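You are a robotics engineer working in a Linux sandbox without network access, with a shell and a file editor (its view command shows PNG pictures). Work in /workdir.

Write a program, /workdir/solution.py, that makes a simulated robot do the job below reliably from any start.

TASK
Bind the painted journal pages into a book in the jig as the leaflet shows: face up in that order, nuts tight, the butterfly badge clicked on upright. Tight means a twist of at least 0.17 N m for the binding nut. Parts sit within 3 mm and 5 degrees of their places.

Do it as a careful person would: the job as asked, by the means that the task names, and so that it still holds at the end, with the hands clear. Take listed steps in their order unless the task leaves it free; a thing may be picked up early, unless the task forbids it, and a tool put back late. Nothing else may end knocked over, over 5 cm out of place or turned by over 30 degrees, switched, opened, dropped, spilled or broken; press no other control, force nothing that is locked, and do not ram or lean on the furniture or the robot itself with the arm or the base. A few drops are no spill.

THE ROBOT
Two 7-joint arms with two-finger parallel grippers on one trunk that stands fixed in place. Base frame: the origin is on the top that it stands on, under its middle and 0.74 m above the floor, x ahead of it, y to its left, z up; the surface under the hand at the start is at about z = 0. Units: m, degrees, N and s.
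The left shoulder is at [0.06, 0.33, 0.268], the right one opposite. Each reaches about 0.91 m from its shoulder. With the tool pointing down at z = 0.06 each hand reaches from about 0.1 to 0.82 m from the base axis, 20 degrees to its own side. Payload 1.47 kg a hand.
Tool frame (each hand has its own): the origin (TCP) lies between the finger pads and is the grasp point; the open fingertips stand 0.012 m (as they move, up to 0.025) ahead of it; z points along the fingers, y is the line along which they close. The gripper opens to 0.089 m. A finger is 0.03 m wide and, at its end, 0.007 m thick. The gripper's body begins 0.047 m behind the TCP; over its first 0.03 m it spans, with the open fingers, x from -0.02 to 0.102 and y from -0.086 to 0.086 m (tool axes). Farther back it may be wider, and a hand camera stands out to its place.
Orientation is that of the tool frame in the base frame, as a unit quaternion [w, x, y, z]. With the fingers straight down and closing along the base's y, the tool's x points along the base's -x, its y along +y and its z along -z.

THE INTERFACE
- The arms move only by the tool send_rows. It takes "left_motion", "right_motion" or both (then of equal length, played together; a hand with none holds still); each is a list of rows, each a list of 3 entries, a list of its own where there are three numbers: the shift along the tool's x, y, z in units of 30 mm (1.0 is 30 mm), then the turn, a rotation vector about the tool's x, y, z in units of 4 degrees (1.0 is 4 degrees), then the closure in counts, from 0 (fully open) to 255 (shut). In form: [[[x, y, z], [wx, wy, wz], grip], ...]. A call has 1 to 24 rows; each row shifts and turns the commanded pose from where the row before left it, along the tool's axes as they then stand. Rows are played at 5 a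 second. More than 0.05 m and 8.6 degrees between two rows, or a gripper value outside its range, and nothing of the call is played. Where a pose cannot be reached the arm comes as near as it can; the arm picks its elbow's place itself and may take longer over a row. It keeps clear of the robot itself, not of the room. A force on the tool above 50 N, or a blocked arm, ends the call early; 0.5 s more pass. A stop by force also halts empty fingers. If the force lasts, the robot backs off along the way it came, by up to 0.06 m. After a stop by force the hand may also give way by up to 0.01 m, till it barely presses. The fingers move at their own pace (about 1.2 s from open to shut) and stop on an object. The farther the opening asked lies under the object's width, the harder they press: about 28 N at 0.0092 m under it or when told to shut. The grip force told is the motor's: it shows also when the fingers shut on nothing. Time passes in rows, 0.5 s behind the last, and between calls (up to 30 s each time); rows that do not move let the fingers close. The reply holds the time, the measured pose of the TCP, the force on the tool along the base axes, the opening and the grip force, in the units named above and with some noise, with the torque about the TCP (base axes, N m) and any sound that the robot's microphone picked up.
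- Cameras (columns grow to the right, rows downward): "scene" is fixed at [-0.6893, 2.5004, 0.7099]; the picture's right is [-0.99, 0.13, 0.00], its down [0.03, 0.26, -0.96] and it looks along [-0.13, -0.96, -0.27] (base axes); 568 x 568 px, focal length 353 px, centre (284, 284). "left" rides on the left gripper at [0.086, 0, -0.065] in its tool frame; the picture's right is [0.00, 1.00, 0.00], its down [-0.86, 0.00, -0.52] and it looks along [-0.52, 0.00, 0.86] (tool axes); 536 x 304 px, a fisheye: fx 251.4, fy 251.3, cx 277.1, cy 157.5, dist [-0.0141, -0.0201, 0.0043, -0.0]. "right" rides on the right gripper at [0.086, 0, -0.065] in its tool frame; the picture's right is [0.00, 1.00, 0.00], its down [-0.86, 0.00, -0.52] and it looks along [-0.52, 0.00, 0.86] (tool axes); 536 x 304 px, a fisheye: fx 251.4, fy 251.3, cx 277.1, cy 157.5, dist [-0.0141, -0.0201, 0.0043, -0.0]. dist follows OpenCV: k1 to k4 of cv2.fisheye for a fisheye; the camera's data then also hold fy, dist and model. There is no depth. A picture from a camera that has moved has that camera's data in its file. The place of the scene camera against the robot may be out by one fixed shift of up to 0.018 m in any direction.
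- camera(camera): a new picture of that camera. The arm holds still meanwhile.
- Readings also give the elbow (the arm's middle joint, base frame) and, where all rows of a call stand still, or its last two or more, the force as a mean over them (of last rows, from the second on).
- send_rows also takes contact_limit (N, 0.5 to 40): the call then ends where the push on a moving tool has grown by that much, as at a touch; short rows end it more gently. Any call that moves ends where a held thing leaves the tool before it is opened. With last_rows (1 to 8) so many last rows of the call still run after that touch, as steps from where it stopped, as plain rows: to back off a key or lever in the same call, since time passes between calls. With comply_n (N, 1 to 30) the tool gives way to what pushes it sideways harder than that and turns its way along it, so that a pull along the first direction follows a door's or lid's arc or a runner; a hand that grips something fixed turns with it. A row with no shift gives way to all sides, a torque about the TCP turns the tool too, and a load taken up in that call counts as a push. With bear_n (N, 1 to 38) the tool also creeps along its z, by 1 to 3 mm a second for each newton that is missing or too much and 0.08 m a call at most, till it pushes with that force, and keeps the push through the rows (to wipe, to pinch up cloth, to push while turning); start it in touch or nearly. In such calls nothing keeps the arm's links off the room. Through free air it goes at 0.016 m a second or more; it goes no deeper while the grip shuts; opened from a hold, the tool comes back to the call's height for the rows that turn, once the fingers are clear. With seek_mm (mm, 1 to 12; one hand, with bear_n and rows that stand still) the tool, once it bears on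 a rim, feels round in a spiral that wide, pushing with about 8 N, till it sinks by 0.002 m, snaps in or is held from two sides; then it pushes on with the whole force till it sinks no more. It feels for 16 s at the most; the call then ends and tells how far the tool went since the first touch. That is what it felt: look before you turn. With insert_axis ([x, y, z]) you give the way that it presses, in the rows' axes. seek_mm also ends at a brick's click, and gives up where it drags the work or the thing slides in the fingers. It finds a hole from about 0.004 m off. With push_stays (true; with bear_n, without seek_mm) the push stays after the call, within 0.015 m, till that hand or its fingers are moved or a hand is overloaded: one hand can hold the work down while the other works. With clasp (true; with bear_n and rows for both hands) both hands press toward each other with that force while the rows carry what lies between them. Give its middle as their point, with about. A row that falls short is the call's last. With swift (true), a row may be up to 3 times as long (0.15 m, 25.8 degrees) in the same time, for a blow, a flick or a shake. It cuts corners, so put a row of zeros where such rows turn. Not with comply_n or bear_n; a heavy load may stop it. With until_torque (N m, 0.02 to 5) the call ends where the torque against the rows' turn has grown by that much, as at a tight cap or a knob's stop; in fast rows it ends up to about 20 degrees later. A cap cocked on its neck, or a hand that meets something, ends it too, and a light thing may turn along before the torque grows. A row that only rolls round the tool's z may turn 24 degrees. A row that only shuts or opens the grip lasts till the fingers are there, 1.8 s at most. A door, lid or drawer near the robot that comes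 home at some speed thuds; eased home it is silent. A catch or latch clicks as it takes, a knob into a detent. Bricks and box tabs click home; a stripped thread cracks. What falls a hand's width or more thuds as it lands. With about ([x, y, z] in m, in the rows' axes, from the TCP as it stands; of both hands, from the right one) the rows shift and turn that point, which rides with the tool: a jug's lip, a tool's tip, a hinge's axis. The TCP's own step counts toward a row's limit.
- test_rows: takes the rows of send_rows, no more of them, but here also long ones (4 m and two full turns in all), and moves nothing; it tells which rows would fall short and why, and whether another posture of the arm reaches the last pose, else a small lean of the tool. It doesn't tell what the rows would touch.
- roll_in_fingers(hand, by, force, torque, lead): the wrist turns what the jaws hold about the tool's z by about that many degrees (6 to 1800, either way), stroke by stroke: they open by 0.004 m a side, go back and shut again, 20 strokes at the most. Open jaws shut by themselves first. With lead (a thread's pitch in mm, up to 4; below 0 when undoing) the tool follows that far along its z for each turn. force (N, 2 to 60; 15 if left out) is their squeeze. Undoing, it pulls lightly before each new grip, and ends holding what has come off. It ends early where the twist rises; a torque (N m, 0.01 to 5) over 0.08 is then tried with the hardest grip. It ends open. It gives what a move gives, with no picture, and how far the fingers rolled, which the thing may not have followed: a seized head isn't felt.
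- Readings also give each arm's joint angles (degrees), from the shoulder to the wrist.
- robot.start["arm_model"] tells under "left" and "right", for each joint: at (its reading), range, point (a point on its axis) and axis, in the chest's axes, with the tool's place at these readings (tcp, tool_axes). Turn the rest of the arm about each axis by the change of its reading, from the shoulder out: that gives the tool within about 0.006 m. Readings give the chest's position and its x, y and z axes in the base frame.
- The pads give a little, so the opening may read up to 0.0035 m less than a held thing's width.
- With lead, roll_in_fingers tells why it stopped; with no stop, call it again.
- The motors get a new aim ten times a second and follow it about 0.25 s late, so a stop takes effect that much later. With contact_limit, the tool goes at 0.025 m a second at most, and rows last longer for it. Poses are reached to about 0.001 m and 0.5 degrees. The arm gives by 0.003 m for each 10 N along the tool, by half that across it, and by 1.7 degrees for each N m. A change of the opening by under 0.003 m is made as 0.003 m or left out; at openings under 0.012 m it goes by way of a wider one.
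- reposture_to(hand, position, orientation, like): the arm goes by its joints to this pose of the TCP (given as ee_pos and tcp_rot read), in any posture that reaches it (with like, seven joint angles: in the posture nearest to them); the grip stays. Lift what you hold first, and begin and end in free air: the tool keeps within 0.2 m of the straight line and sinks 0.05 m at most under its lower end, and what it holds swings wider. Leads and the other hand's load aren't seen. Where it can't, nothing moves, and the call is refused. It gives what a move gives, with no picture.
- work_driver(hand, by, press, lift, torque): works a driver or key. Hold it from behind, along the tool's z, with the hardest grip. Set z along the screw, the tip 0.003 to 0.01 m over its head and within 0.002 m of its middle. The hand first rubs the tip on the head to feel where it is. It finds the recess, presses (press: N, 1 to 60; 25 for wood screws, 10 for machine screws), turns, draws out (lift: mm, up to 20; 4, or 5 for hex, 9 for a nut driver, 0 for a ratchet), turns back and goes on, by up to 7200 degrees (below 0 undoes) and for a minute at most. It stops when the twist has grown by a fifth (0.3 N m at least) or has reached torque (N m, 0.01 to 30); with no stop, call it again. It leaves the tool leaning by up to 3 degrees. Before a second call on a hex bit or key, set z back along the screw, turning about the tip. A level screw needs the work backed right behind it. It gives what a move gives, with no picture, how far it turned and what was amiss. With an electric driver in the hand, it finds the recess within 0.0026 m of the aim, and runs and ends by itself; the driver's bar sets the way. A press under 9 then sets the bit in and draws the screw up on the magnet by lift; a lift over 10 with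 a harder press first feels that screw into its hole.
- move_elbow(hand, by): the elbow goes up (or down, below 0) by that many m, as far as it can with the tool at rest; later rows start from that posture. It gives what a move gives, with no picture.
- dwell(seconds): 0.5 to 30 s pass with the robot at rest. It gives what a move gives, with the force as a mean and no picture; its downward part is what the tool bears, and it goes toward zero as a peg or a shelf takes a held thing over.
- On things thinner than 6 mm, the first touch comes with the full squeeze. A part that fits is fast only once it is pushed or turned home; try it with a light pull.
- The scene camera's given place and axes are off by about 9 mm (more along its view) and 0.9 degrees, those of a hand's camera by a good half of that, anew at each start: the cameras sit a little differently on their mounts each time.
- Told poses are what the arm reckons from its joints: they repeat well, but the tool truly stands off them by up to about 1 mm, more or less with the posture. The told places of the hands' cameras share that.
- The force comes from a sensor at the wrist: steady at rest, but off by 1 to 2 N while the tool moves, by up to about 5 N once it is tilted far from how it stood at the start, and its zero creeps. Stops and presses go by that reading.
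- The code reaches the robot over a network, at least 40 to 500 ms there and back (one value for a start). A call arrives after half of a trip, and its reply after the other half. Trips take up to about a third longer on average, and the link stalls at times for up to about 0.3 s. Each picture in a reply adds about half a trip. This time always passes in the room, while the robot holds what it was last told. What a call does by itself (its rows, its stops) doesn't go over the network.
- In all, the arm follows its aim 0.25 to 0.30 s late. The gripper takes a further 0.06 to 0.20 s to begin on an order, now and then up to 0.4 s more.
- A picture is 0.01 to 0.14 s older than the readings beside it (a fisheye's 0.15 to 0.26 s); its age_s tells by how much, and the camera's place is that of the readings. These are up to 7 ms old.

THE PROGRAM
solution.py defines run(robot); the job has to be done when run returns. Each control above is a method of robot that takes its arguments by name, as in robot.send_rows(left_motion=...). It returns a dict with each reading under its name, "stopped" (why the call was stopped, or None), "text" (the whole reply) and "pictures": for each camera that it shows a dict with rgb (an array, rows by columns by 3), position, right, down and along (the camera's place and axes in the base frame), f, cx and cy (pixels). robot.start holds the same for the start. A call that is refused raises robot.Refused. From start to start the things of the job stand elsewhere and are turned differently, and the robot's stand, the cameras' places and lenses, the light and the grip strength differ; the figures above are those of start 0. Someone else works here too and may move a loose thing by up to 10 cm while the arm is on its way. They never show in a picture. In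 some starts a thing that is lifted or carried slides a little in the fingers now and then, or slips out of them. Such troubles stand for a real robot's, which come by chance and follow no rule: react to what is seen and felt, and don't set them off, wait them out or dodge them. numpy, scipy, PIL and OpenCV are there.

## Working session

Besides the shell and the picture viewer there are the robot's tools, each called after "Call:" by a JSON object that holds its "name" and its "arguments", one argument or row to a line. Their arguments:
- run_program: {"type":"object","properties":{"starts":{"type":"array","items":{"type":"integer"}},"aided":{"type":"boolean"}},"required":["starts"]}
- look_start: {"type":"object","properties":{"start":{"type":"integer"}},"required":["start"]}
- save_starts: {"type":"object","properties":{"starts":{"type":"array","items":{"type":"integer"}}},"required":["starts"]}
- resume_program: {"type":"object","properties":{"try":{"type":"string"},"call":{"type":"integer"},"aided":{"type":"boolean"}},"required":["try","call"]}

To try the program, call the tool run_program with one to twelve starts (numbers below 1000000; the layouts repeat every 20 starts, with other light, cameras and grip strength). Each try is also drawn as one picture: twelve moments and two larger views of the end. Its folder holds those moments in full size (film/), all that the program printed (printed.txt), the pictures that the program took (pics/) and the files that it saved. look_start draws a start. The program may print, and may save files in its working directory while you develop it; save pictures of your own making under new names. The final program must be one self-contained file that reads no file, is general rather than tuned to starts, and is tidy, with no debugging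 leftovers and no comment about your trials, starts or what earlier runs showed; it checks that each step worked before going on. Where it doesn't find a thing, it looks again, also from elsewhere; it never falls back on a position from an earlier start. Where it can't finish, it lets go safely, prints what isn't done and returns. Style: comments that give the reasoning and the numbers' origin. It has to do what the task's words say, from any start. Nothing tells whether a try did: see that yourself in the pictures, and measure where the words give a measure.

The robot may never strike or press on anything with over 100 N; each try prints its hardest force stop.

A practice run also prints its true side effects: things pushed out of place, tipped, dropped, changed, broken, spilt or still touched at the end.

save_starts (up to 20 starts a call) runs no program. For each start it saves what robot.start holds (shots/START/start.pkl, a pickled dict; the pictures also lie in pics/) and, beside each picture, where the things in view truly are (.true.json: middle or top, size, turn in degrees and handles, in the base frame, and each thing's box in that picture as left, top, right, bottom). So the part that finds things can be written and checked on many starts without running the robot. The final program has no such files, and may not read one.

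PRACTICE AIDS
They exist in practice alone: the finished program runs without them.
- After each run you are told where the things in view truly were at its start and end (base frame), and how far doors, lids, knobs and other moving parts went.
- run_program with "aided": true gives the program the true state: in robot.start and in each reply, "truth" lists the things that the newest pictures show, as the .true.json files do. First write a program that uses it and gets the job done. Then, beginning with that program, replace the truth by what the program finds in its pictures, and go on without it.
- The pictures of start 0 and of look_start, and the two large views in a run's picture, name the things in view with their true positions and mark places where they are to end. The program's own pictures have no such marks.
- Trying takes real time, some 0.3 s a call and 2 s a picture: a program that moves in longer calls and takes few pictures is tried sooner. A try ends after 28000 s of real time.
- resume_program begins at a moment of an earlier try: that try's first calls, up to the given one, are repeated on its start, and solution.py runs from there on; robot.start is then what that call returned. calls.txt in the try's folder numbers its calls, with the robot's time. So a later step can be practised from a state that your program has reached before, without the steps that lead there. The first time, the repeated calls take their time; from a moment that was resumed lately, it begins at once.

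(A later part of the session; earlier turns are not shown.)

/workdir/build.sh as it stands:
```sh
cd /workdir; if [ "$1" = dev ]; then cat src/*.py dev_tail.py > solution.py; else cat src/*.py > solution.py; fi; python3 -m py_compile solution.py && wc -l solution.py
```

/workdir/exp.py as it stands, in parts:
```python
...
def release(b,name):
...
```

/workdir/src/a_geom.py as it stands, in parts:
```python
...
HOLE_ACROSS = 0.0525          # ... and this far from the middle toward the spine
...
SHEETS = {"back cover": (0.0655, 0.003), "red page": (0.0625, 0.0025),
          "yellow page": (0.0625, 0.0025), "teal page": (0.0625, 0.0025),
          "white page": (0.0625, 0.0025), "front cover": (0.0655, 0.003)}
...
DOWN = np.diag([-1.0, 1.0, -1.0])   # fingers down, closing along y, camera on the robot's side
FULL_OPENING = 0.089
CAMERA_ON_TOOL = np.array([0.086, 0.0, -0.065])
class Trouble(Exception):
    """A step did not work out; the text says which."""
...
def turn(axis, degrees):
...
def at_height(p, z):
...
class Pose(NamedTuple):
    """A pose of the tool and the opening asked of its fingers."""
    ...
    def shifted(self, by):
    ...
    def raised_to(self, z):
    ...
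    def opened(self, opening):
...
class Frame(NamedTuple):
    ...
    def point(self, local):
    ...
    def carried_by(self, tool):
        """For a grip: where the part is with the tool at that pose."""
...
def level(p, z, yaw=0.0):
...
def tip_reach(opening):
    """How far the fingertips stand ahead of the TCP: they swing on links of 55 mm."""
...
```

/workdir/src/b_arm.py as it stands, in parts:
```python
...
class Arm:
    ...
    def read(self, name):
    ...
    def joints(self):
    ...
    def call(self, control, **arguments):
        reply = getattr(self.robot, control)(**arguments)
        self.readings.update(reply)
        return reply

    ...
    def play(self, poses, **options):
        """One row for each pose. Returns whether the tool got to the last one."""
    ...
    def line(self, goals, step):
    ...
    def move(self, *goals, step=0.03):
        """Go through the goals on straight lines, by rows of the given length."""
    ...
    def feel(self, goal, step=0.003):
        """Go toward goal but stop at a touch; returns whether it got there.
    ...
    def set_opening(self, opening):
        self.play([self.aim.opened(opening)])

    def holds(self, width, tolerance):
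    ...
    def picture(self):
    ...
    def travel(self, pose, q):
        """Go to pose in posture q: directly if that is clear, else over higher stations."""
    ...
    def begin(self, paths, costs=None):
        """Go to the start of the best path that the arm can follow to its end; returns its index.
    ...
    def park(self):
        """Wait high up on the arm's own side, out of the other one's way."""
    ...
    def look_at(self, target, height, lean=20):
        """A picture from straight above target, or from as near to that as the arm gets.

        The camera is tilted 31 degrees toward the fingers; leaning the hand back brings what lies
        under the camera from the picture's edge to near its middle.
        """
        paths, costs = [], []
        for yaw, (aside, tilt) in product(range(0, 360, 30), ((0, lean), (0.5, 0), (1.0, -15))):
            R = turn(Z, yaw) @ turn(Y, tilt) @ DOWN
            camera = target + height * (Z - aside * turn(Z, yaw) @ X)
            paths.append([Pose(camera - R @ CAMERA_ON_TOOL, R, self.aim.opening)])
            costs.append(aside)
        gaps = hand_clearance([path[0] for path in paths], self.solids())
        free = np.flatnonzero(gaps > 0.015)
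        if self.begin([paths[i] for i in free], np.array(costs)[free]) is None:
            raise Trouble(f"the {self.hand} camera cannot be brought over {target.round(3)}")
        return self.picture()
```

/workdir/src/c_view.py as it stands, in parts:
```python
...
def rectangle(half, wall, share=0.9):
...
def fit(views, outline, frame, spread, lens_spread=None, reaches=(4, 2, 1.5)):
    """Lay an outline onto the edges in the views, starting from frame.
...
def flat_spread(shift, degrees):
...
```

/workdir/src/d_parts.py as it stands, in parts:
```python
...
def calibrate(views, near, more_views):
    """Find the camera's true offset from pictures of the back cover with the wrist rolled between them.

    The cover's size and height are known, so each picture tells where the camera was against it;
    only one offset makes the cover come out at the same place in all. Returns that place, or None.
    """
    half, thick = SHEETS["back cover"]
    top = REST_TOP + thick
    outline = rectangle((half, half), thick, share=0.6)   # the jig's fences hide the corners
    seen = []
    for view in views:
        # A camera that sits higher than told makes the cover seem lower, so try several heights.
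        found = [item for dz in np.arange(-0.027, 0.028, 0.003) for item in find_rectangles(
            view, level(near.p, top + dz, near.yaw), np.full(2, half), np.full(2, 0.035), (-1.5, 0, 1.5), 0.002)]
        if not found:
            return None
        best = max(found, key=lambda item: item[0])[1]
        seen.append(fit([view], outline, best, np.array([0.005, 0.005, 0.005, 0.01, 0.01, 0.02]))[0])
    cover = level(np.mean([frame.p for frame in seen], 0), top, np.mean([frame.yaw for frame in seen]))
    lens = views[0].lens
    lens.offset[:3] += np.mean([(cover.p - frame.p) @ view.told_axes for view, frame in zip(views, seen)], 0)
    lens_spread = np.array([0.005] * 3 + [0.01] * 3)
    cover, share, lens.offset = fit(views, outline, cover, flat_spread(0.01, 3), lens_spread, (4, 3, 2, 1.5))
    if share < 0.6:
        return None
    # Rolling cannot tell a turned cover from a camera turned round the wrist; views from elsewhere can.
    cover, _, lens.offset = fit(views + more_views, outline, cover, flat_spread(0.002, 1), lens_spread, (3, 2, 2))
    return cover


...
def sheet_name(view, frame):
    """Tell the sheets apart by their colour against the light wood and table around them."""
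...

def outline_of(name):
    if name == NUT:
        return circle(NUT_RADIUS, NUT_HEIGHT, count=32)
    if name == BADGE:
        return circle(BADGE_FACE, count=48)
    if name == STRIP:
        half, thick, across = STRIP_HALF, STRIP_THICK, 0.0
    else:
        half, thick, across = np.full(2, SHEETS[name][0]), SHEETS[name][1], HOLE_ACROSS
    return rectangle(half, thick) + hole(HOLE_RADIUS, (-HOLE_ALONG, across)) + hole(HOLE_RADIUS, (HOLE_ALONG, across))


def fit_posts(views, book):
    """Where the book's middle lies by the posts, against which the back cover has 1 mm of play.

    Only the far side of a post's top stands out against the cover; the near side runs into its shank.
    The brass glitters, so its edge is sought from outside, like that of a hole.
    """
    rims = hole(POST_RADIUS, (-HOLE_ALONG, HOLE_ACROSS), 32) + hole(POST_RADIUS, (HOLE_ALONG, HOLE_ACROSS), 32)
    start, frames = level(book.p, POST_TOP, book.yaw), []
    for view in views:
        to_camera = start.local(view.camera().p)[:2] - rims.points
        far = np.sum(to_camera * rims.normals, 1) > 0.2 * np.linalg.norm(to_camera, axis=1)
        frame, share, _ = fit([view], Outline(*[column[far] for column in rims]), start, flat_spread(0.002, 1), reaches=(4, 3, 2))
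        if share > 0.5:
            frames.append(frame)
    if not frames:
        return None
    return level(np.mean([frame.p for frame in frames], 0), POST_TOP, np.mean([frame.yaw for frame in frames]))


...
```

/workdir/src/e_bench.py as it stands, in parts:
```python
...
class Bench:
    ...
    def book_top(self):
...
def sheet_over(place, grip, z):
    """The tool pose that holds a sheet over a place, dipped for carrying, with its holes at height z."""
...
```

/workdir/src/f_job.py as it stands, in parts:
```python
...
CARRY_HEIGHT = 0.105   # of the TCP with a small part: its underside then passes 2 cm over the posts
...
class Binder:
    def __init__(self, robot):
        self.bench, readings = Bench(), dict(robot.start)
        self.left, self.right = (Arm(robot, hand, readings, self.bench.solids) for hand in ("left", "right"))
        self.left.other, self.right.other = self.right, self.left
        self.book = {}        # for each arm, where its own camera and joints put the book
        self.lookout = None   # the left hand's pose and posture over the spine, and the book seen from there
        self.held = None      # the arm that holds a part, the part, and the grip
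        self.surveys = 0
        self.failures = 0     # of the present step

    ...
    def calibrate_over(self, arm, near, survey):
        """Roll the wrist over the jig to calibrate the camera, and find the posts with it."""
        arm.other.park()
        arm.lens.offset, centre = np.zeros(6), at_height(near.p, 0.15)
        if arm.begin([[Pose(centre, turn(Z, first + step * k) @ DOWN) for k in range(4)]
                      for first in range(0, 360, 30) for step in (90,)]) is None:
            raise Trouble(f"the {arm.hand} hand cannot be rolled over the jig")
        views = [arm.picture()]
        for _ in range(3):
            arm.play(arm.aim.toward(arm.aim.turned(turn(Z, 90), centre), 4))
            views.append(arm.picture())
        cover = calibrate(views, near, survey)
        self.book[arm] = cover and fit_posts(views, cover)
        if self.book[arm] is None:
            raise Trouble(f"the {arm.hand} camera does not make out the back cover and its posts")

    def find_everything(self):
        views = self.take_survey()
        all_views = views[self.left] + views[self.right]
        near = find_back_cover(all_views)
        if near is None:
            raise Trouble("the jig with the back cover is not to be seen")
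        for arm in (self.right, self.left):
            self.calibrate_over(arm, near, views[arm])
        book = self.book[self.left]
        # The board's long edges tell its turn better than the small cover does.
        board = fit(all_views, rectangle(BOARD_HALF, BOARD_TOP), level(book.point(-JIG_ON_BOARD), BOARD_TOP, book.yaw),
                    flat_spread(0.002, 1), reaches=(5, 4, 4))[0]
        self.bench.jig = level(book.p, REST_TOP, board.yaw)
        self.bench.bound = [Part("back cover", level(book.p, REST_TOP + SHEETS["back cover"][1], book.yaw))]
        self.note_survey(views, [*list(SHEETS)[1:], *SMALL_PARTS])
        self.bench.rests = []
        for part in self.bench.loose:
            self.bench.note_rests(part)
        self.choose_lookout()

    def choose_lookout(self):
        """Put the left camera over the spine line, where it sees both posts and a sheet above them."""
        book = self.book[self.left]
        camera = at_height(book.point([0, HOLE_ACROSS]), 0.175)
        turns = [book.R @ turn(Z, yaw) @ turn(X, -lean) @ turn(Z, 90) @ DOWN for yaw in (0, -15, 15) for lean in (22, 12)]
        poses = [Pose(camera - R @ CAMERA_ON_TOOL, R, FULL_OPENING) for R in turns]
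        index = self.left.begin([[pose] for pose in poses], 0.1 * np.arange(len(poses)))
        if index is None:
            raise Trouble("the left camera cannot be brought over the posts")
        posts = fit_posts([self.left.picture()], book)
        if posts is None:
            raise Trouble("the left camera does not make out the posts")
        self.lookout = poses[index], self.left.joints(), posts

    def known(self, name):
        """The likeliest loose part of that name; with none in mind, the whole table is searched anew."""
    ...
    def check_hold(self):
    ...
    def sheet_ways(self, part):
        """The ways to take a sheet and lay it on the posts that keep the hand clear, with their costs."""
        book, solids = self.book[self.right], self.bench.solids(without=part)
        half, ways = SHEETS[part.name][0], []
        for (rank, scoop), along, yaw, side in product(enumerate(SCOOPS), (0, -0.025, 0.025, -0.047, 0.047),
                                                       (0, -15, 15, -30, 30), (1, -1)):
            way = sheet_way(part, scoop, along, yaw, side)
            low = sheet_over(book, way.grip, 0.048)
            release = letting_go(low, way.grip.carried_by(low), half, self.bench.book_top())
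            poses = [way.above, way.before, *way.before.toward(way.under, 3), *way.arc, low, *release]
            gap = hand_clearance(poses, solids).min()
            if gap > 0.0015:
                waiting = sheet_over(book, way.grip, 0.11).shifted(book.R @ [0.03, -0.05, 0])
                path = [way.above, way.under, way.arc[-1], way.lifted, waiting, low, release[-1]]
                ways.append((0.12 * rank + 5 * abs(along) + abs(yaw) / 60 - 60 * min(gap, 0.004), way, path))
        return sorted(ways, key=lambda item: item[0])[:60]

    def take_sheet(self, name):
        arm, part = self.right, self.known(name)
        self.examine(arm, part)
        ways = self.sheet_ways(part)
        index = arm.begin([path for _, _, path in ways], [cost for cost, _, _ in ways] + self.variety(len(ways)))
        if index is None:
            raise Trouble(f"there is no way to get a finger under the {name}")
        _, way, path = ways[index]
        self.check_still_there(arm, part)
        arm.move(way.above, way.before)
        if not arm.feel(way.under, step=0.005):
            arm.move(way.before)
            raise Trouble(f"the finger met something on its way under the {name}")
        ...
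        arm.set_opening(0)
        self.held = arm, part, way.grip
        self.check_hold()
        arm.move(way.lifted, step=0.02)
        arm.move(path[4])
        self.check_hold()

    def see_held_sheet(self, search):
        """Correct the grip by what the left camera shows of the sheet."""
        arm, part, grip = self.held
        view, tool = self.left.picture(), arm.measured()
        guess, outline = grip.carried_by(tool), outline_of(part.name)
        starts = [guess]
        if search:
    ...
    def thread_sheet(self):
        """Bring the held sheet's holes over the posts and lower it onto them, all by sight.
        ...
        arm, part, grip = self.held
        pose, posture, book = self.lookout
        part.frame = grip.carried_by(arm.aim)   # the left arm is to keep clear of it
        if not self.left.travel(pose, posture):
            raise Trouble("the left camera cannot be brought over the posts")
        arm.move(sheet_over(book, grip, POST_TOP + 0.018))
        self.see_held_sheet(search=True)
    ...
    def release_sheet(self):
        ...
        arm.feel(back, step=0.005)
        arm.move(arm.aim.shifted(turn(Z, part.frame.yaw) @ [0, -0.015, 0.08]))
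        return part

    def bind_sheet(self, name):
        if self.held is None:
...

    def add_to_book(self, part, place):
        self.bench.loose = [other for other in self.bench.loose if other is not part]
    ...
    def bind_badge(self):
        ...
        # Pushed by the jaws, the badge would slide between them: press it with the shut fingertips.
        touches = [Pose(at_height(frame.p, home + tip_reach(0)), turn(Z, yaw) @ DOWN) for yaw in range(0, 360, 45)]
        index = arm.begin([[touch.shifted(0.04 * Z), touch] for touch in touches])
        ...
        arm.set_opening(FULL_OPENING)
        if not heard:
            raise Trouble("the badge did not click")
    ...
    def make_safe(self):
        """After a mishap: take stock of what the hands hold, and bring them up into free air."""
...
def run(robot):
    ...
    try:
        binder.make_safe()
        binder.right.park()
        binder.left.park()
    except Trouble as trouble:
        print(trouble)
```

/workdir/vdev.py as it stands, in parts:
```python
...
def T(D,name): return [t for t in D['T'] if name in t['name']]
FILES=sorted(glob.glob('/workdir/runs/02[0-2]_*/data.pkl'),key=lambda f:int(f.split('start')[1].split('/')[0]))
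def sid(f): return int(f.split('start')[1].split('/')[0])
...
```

```bash
cd /workdir && sed -i "s#02\[0-2\]_#02[0-1]_#" vdev.py && python3 - <<'E'
f=open('src/f_job.py').read()
f=f.replace('''        self.book[arm] = cover and fit_posts(views, cover)
        if self.book[arm] is None:
            raise Trouble(f"the {arm.hand} camera does not make out the back cover and its posts")
''','''        if cover is None or fit_posts(views, cover) is None:
            raise Trouble(f"the {arm.hand} camera does not make out the back cover and its posts")
        self.book[arm] = cover
''')
f=f.replace('''        posts = fit_posts([self.left.picture()], book)
        if posts is None:
            raise Trouble("the left camera does not make out the posts")
        self.lookout = poses[index], self.left.joints(), posts
''','''        # The posts stand in the back cover, whose long edges give their place better than they do.
        cover, share, _ = fit([self.left.picture()], outline_of("back cover"), book, flat_spread(0.003, 1))
        if share < 0.5:
            raise Trouble("the left camera does not make out the back cover")
        self.lookout = poses[index], self.left.joints(), cover

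    def go_to_lookout(self):
        """Always in the same posture, so that the arm's own errors are the same as well."""
        if not self.left.travel(*self.lookout[:2]):
            raise Trouble("the left camera cannot be brought over the posts")
        self.left.set_opening(FULL_OPENING)
''')
f=f.replace('''        pose, posture, book = self.lookout
        part.frame = grip.carried_by(arm.aim)   # the left arm is to keep clear of it
        if not self.left.travel(pose, posture):
            raise Trouble("the left camera cannot be brought over the posts")
''','''        book = self.lookout[2]
        arm.move(self.waiting_pose(grip))
        self.check_hold()
        part.frame = grip.carried_by(arm.aim)   # the left arm is to keep clear of it
        self.go_to_lookout()
        if self.failures:   # a miss may have shifted the back cover, which has 1 mm of play in the jig
            book = fit_posts([self.left.picture()], book) or book
''')
f=f.replace('''                waiting = sheet_over(book, way.grip, 0.11).shifted(book.R @ [0.03, -0.05, 0])
                path = [way.above, way.under, way.arc[-1], way.lifted, waiting, low, release[-1]]
''','''                path = [way.above, way.under, way.arc[-1], way.lifted, self.waiting_pose(way.grip), low, release[-1]]
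''')
f=f.replace('''    def take_sheet(self, name):''','''    def waiting_pose(self, grip):
        """Where a sheet waits for the left camera: above all parts, and clear of the posts' view."""
        book = self.book[self.right]
        return sheet_over(book, grip, 0.11).shifted(book.R @ [0.03, -0.05, 0])

    def take_sheet(self, name):''')
f=f.replace('''        _, way, path = ways[index]
''','''        way = self.way = ways[index][1]
''')
f=f.replace('''        arm.move(way.lifted, step=0.02)
        arm.move(path[4])
        self.check_hold()
''','''        arm.move(way.lifted, step=0.02)

    def return_sheet(self):
        """Lay the held sheet back on its rest, the way it was taken."""
        arm, way = self.right, self.way
        arm.move(self.waiting_pose(way.grip), way.lifted, way.arc[-1].opened(0), step=0.02)
        self.held = None
        arm.set_opening(way.under.opening)
        arm.move(*way.arc[::-1], way.under, way.before, way.above, step=0.005)
''')
i=f.index('    def bind_sheet'); j=f.index('    def add_to_book')
f=f[:i]+'''    def sheet_lies_at(self, name, place):
        self.go_to_lookout()
        view = self.left.picture()
        frame, share, _ = fit([view], outline_of(name), place, np.array([0.002, 0.002, 0.003, 0.03, 0.03, 0.02]))
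        return share > 0.4 and np.linalg.norm(frame.p - place.p) < 0.003 and sheet_name(view, frame) == name

    def bind_sheet(self, name):
        book = self.lookout[2]
        place = level(book.p, self.bench.book_top() + SHEETS[name][1], book.yaw)
        part = self.held[1] if self.held else self.known(name)
        if self.held or np.linalg.norm((part.frame.p - place.p)[:2]) > 0.02:
            if not self.held:
                self.take_sheet(part)
            self.thread_sheet()
            self.release_sheet()
        if not self.sheet_lies_at(name, place):
            self.left.park()
            self.press(self.right, place.point([0, HOLE_ACROSS - 0.005]), 4)   # it may have jammed on the posts
            self.right.park()
            if not self.sheet_lies_at(name, place):
                self.bench.loose.remove(part)
                raise Trouble(f"the {name} does not lie flat on the posts")
        self.add_to_book(part, place)

    def press(self, arm, spot, force):
        """Press straight down on a spot with the shut fingertips; returns what was heard."""
        touches = [Pose(spot + tip_reach(0) * Z, turn(Z, yaw) @ DOWN) for yaw in range(0, 360, 45)]
        index = arm.begin([[touch.shifted(0.05 * Z), touch] for touch in touches])
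        if index is None:
            raise Trouble(f"the {arm.hand} hand cannot be brought over the book")
        arm.set_opening(0)
        arm.feel(touches[index].shifted(0.004 * Z), step=0.004)
        arm.play([arm.aim] * 15, bear_n=force)
        heard = arm.readings.get("heard")
        arm.move(touches[index].shifted(0.05 * Z), step=0.015)
        return heard

'''+f[j:]
f=f.replace('''    def take_sheet(self, name):
        arm, part = self.right, self.known(name)
''','''    def take_sheet(self, part):
        arm, name = self.right, part.name
''')
f=f.replace('''        arm.move(arm.aim.shifted(turn(Z, part.frame.yaw) @ [0, -0.015, 0.08]))
        return part
''','''        arm.move(arm.aim.shifted(turn(Z, part.frame.yaw) @ [0, -0.015, 0.08]))
''')
i=f.index("        touches = [Pose(at_height(frame.p, home"); j=f.index('        if not heard:')
f=f[:i]+'''        heard = self.press(arm, at_height(frame.p, home), 25)
'''+f[j:]
f=f.replace('''        self.surveys = 0
''','''        self.way = None       # how the last sheet was taken
        self.surveys = 0
''')
f=f.replace('''        binder.make_safe()
        binder.right.park()''','''        binder.make_safe()
        if binder.held:
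            binder.return_sheet()
        binder.right.park()''')
f=f.replace('''        for arm in (self.right, self.left):
            if arm.aim.p[2] < CARRY_HEIGHT - 0.005:
                arm.play(arm.line([arm.aim.raised_to(CARRY_HEIGHT)], 0.015))
''','''        for arm in (self.left, self.right):
            if arm.aim.p[2] < CARRY_HEIGHT - 0.005:
                arm.play(arm.line([arm.aim.raised_to(CARRY_HEIGHT)], 0.015))
''')
open('src/f_job.py','w').write(f)
d=open('src/d_parts.py').read()
d=d.replace('''def outline_of(name):
''','''def outline_of(name):
    if name == "back cover":   # the jig's fences hide its corners, and the posts its holes
        return rectangle(np.full(2, SHEETS[name][0]), SHEETS[name][1], share=0.6)
''')
d=d.replace('''    outline = rectangle((half, half), thick, share=0.6)   # the jig's fences hide the corners
''','''    outline = outline_of("back cover")
''')
d=d.replace('"""Where the book\'s middle lies by the posts, against which the back cover has 1 mm of play.','"""Where the book\'s middle lies by the posts, or None if they do not show.')
open('src/d_parts.py','w').write(d)
b=open('src/b_arm.py').read()
b=b.replace("paths.append([Pose(camera - R @ CAMERA_ON_TOOL, R, self.aim.opening)])","paths.append([Pose(camera - R @ CAMERA_ON_TOOL, R, FULL_OPENING)])")
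b=b.replace('''{target.round(3)}")
''','''{target.round(3)}")
        self.set_opening(FULL_OPENING)
''')
b=b.replace('''        self.play([self.aim.opened(opening)])
''','''        if opening != self.aim.opening or abs(self.read("grip_width") - opening) > 0.003:
            self.play([self.aim.opened(opening)])
''')
b=b.replace('''        self.readings.update(reply)
''','''        self.readings.update({"heard": None, **reply})
''')
open('src/b_arm.py','w').write(b)
E
python3 v7.py | cut -c1-200; sh build.sh dev
```

```text
 0 | l posts [0.9 1.5] 0.60 | r posts [0.3 0. ] -0.17 | board [ 0.8 -0.4] 0.21 0.41 | strip [0. 1.] 0.2 sh 0.76 | badge [0.5 0.3] -0.5 sh 0.89
 1 | l posts [1.  0.6] 0.69 | r posts [-0.1 -0. ] 0.21 | board [0.2 1.2] 0.02 0.40 | strip [-0.3  0.3] -0.1 sh 0.86 | badge [-0.6 -0.5] 0.0 sh 0.91
 2 | l posts [1.4 0.2] -0.05 | r posts [-0.3  0.7] -0.11 | board [2.1 3.3] 0.23 0.33 | strip [ 1.5 -0.2] 0.1 sh 0.75 | badge [-0.1  0.5] 0.5 sh 0.93
 3 | l posts [-0.2 -0.3] -0.43 | r posts [-0.6  0.4] -0.40 | board [0.5 0.4] -0.01 0.43 | strip [ 0.2 -0.4] -0.0 sh 0.87 | badge [-0.2 -0.3] 0.0 sh 0.95
 4 | l posts [-1.4  0.1] -0.71 | r posts [0.1 2. ] 0.52 | board [-0.2  0.4] 0.12 0.36 | strip [-1.  -0.2] -0.1 sh 0.86 | badge [-0.1  1.8] 0.5 sh 0.86
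 5 | l posts [-0.1  0.7] 0.25 | r posts [-0.3  0.3] -0.66 | board [-0.8  1.5] -0.07 0.44 | strip [-1.   0.5] 0.0 sh 0.73 | badge [0.  0.1] 0.5 sh 0.90
 7 | l posts [-0.5  0.3] -0.08 | r posts [-0.7  0.6] 0.67 | board [-0.7 -3.4] 0.05 0.30 | strip [-0.2  0.5] 0.1 sh 0.63 | badge [-0.6  0.6] -0.5 sh 0.93
 8 | l posts [-1.1  0.9] -0.42 | r posts [-0.1  1.2] -0.81 | board [-0.6  2. ] -0.08 0.34 | strip [-1.2  0.8] -0.0 sh 0.70 | badge [0.4 1.1] 0.5 sh 0.89
 9 | l posts [ 0.6 -0.5] -0.32 | r posts [-0.3 -0.6] -0.08 | board [ 1.3 -1.7] 0.24 0.35 | strip [ 1.  -0.2] 0.1 sh 0.84 | badge [ 0.1 -0.1] 0.0 sh 0.93
11 | l posts [-0.1  0.9] -0.40 | r posts [ 1.2 -0.6] 0.76 | board [ 0.6 -0.4] 0.01 0.34 | strip [-0.   0.6] 0.0 sh 0.76 | badge [ 0.6 -0.4] -0.5 sh 0.93
12 | l posts [-0.4  0.6] -0.04 | r posts [0.7 0.8] 0.39 | board [0.1 0.6] 0.11 0.33 | strip [-1.1 -0.1] -0.1 sh 0.84 | badge [ 0.5 -0.3] 0.5 sh 0.84
14 | l posts [0.8 0.6] -0.06 | r posts [ 1.  -0.1] 0.22 | board [ 1.2 -0.5] 0.16 0.36 | strip [0.9 0.6] -0.0 sh 0.68 | badge [ 0.6 -0.1] 0.0 sh 0.91
1751 solution.py
```

Call:
{"name": "run_program", "arguments": {
  "starts": [0,4,7],
  "aided": true
}}

```text
start 0: the program ran to its end; ended at 713 s after 408 calls; force stops 0; side effects: none; picture: runs/023_start0/film.png
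truly, at the start (base frame, m): red painted page middle [0.253, -0.405, 0.03], turned -86.0 degrees; yellow butterfly page middle [0.409, 0.265, 0.03], turned -93.0 degrees; teal painted page middle [0.253, 0.265, 0.03], turned -88.0 degrees; white intention page middle [0.409, 0.11, 0.03], turned -95.0 degrees; front cover middle [0.409, -0.405, 0.033], turned -87.0 degrees; spine strip middle [0.266, -0.24, 0.022], turned -90.0 degrees; binding nut middle [0.219, 0.174, 0.015], turned -76.0 degrees; binding nut middle [0.273, 0.188, 0.015], turned -111.0 degrees; butterfly badge middle [0.395, 0.022, 0.015], turned -145.0 degrees; small blue canvas middle [0.591, -0.58, 0.009], turned -86.0 degrees; back cover middle [0.286, -0.07, 0.044], turned -90.0 degrees; binding board middle [0.331, -0.07, 0.018], turned -90.0 degrees; binding leaflet middle [0.598, -0.07, 0.133], turned -90.0 degrees
truly, at the end (base frame, m): red painted page middle [0.286, -0.07, 0.033], turned -90.0 degrees; yellow butterfly page middle [0.286, -0.07, 0.036], turned -90.0 degrees; teal painted page middle [0.286, -0.07, 0.038], turned -90.0 degrees; front cover middle [0.286, -0.07, 0.045], turned -90.0 degrees; spine strip middle [0.286, -0.017, 0.047], turned -90.0 degrees; binding nut middle [0.219, 0.174, 0.015], turned -76.0 degrees; binding nut middle [0.322, -0.018, 0.055], turned -112.0 degrees; butterfly badge middle [0.395, 0.022, 0.015], turned -145.0 degrees; yellow brush cloth middle [0.311, 0.477, 0.021], its own corners [[0.232, 0.393, 0.004], [0.315, 0.458, 0.001], [0.359, 0.563, 0.001], [0.201, 0.465, 0.001]], 23% lying open; small blue canvas middle [0.591, -0.58, 0.009], turned -86.0 degrees
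[118] done: find the jig and the parts
[163] done: lay the red page on the posts
[207]   the holes of the yellow page do not come to rest over the posts
[230] done: lay the yellow page on the posts
[275]   the holes of the teal page do not come to rest over the posts
[305] done: lay the teal page on the posts
[359] done: lay the white page on the posts
[406] done: lay the front cover on the posts
[447] done: lay the spine strip on the posts
[460]   the right hand did not get where it was sent: stopped in row 5 (right hand): the held thing left the tool; the commanded pose is now the measured one
[507]   the nut does not sit on the post
[667] done: tighten the far nut
[670]   neither hand can take the nut where it lies
[678]   neither hand can take the nut where it lies
[687]   neither hand can take the nut where it lies
[695]   neither hand can take the nut where it lies
[704]   neither hand can take the nut where it lies
[712]   neither hand can take the nut where it lies
[712] NOT done: tighten the near nut; click the badge on

start 4: the program ran to its end; ended at 543 s after 372 calls; force stops 0; side effects: none; picture: runs/023_start4/film.png
truly, at the start (base frame, m): red painted page middle [0.253, -0.355, 0.03], turned -86.0 degrees; yellow butterfly page middle [0.409, 0.315, 0.03], turned -93.0 degrees; teal painted page middle [0.253, 0.315, 0.03], turned -88.0 degrees; white intention page middle [0.409, 0.16, 0.03], turned -95.0 degrees; front cover middle [0.409, -0.355, 0.033], turned -87.0 degrees; spine strip middle [0.266, -0.19, 0.022], turned -90.0 degrees; binding nut middle [0.269, 0.133, 0.015], turned -150.0 degrees; binding nut middle [0.17, 0.291, 0.011], turned 131.0 degrees; butterfly badge middle [0.396, -0.051, 0.015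], turned 42.0 degrees; binding leaflet middle [0.598, -0.02, 0.133], turned -90.0 degrees; binding board middle [0.331, -0.02, 0.018], turned -90.0 degrees; back cover middle [0.286, -0.02, 0.044], turned -90.0 degrees; small green canvas middle [0.591, 0.47, 0.009], turned -176.0 degrees
truly, at the end (base frame, m): red painted page middle [0.286, -0.019, 0.033], turned -90.0 degrees; yellow butterfly page middle [0.286, -0.019, 0.036], turned -90.0 degrees; teal painted page middle [0.286, -0.019, 0.038], turned -90.0 degrees; white intention page middle [0.286, -0.019, 0.04], turned -90.0 degrees; front cover middle [0.286, -0.019, 0.045], turned -90.0 degrees; spine strip middle [0.285, 0.034, 0.047], turned -90.0 degrees; binding nut middle [0.269, 0.133, 0.015], turned -150.0 degrees; binding nut middle [0.17, 0.291, 0.011], turned 131.0 degrees; butterfly badge middle [0.396, -0.051, 0.015], turned 42.0 degrees; yellow brush cloth middle [0.311, 0.527, 0.021], its own corners [[0.232, 0.443, 0.004], [0.315, 0.508, 0.001], [0.359, 0.613, 0.001], [0.201, 0.515, 0.001]], 23% lying open; small blue canvas middle [0.591, -0.53, 0.009], turned -86.0 degrees; small green canvas middle [0.591, 0.47, 0.009], turned -176.0 degrees
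[113] done: find the jig and the parts
[161] done: lay the red page on the posts
[207] done: lay the yellow page on the posts
[226]   the finger met something on its way under the teal page
[272] done: lay the teal page on the posts
[316]   the holes of the white page do not come to rest over the posts
[338] done: lay the white page on the posts
[387] done: lay the front cover on the posts
[435]   the spine strip does not lie flat on the posts
[442]   the spine strip is not where it was last seen
[517]   the spine strip no longer shows where it was
[524]   the spine strip no longer shows where it was
[530]   the spine strip no longer shows where it was
[540]   the spine strip no longer shows where it was
[540] NOT done: lay the spine strip on the posts; tighten the far nut; tighten the near nut; click the badge on

start 7: the program ran to its end; ended at 544 s after 407 calls; force stops 0; side effects: none; picture: runs/023_start7/film.png
truly, at the start (base frame, m): red painted page middle [0.203, -0.455, 0.03], turned -86.0 degrees; yellow butterfly page middle [0.359, 0.215, 0.03], turned -93.0 degrees; teal painted page middle [0.203, 0.215, 0.03], turned -88.0 degrees; white intention page middle [0.359, 0.06, 0.03], turned -95.0 degrees; front cover middle [0.359, -0.455, 0.033], turned -87.0 degrees; spine strip middle [0.216, -0.29, 0.022], turned -90.0 degrees; binding nut middle [0.23, 0.121, 0.015], turned -14.0 degrees; binding nut middle [0.231, 0.08, 0.015], turned 90.0 degrees; butterfly badge middle [0.378, -0.094, 0.015], turned -46.0 degrees; back cover middle [0.236, -0.12, 0.044], turned -90.0 degrees; binding leaflet middle [0.548, -0.12, 0.133], turned -90.0 degrees; binding board middle [0.281, -0.12, 0.018], turned -90.0 degrees
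truly, at the end (base frame, m): red painted page middle [0.236, -0.119, 0.033], turned -90.0 degrees; yellow butterfly page middle [0.236, -0.119, 0.036], turned -90.0 degrees; teal painted page middle [0.237, -0.119, 0.038], turned -90.0 degrees; front cover middle [0.236, -0.119, 0.045], turned -90.0 degrees; spine strip middle [0.216, -0.29, 0.022], turned -90.0 degrees; binding nut middle [0.23, 0.121, 0.015], turned -14.0 degrees; binding nut middle [0.231, 0.08, 0.015], turned 90.0 degrees; butterfly badge middle [0.378, -0.094, 0.015], turned -46.0 degrees; yellow brush cloth middle [0.261, 0.427, 0.021], its own corners [[0.182, 0.343, 0.004], [0.266, 0.408, 0.001], [0.309, 0.513, 0.001], [0.151, 0.415, 0.001]], 23% lying open; small blue canvas middle [0.541, -0.63, 0.009], turned -86.0 degrees; small green canvas middle [0.541, 0.37, 0.009], turned -176.0 degrees
[121] done: find the jig and the parts
[178] done: lay the red page on the posts
[224]   the holes of the yellow page do not come to rest over the posts
[249] done: lay the yellow page on the posts
[304] done: lay the teal page on the posts
[350]   the holes of the white page do not come to rest over the posts
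[377] done: lay the white page on the posts
[426] done: lay the front cover on the posts
[444]   the left hand has no way to take the spine strip
[464]   the left hand has no way to take the spine strip
[483]   the left hand has no way to take the spine strip
[503]   the left hand has no way to take the spine strip
[520]   the left hand has no way to take the spine strip
[540]   the left hand has no way to take the spine strip
[540] NOT done: lay the spine strip on the posts; tighten the far nut; tighten the near nut; click the badge on
```

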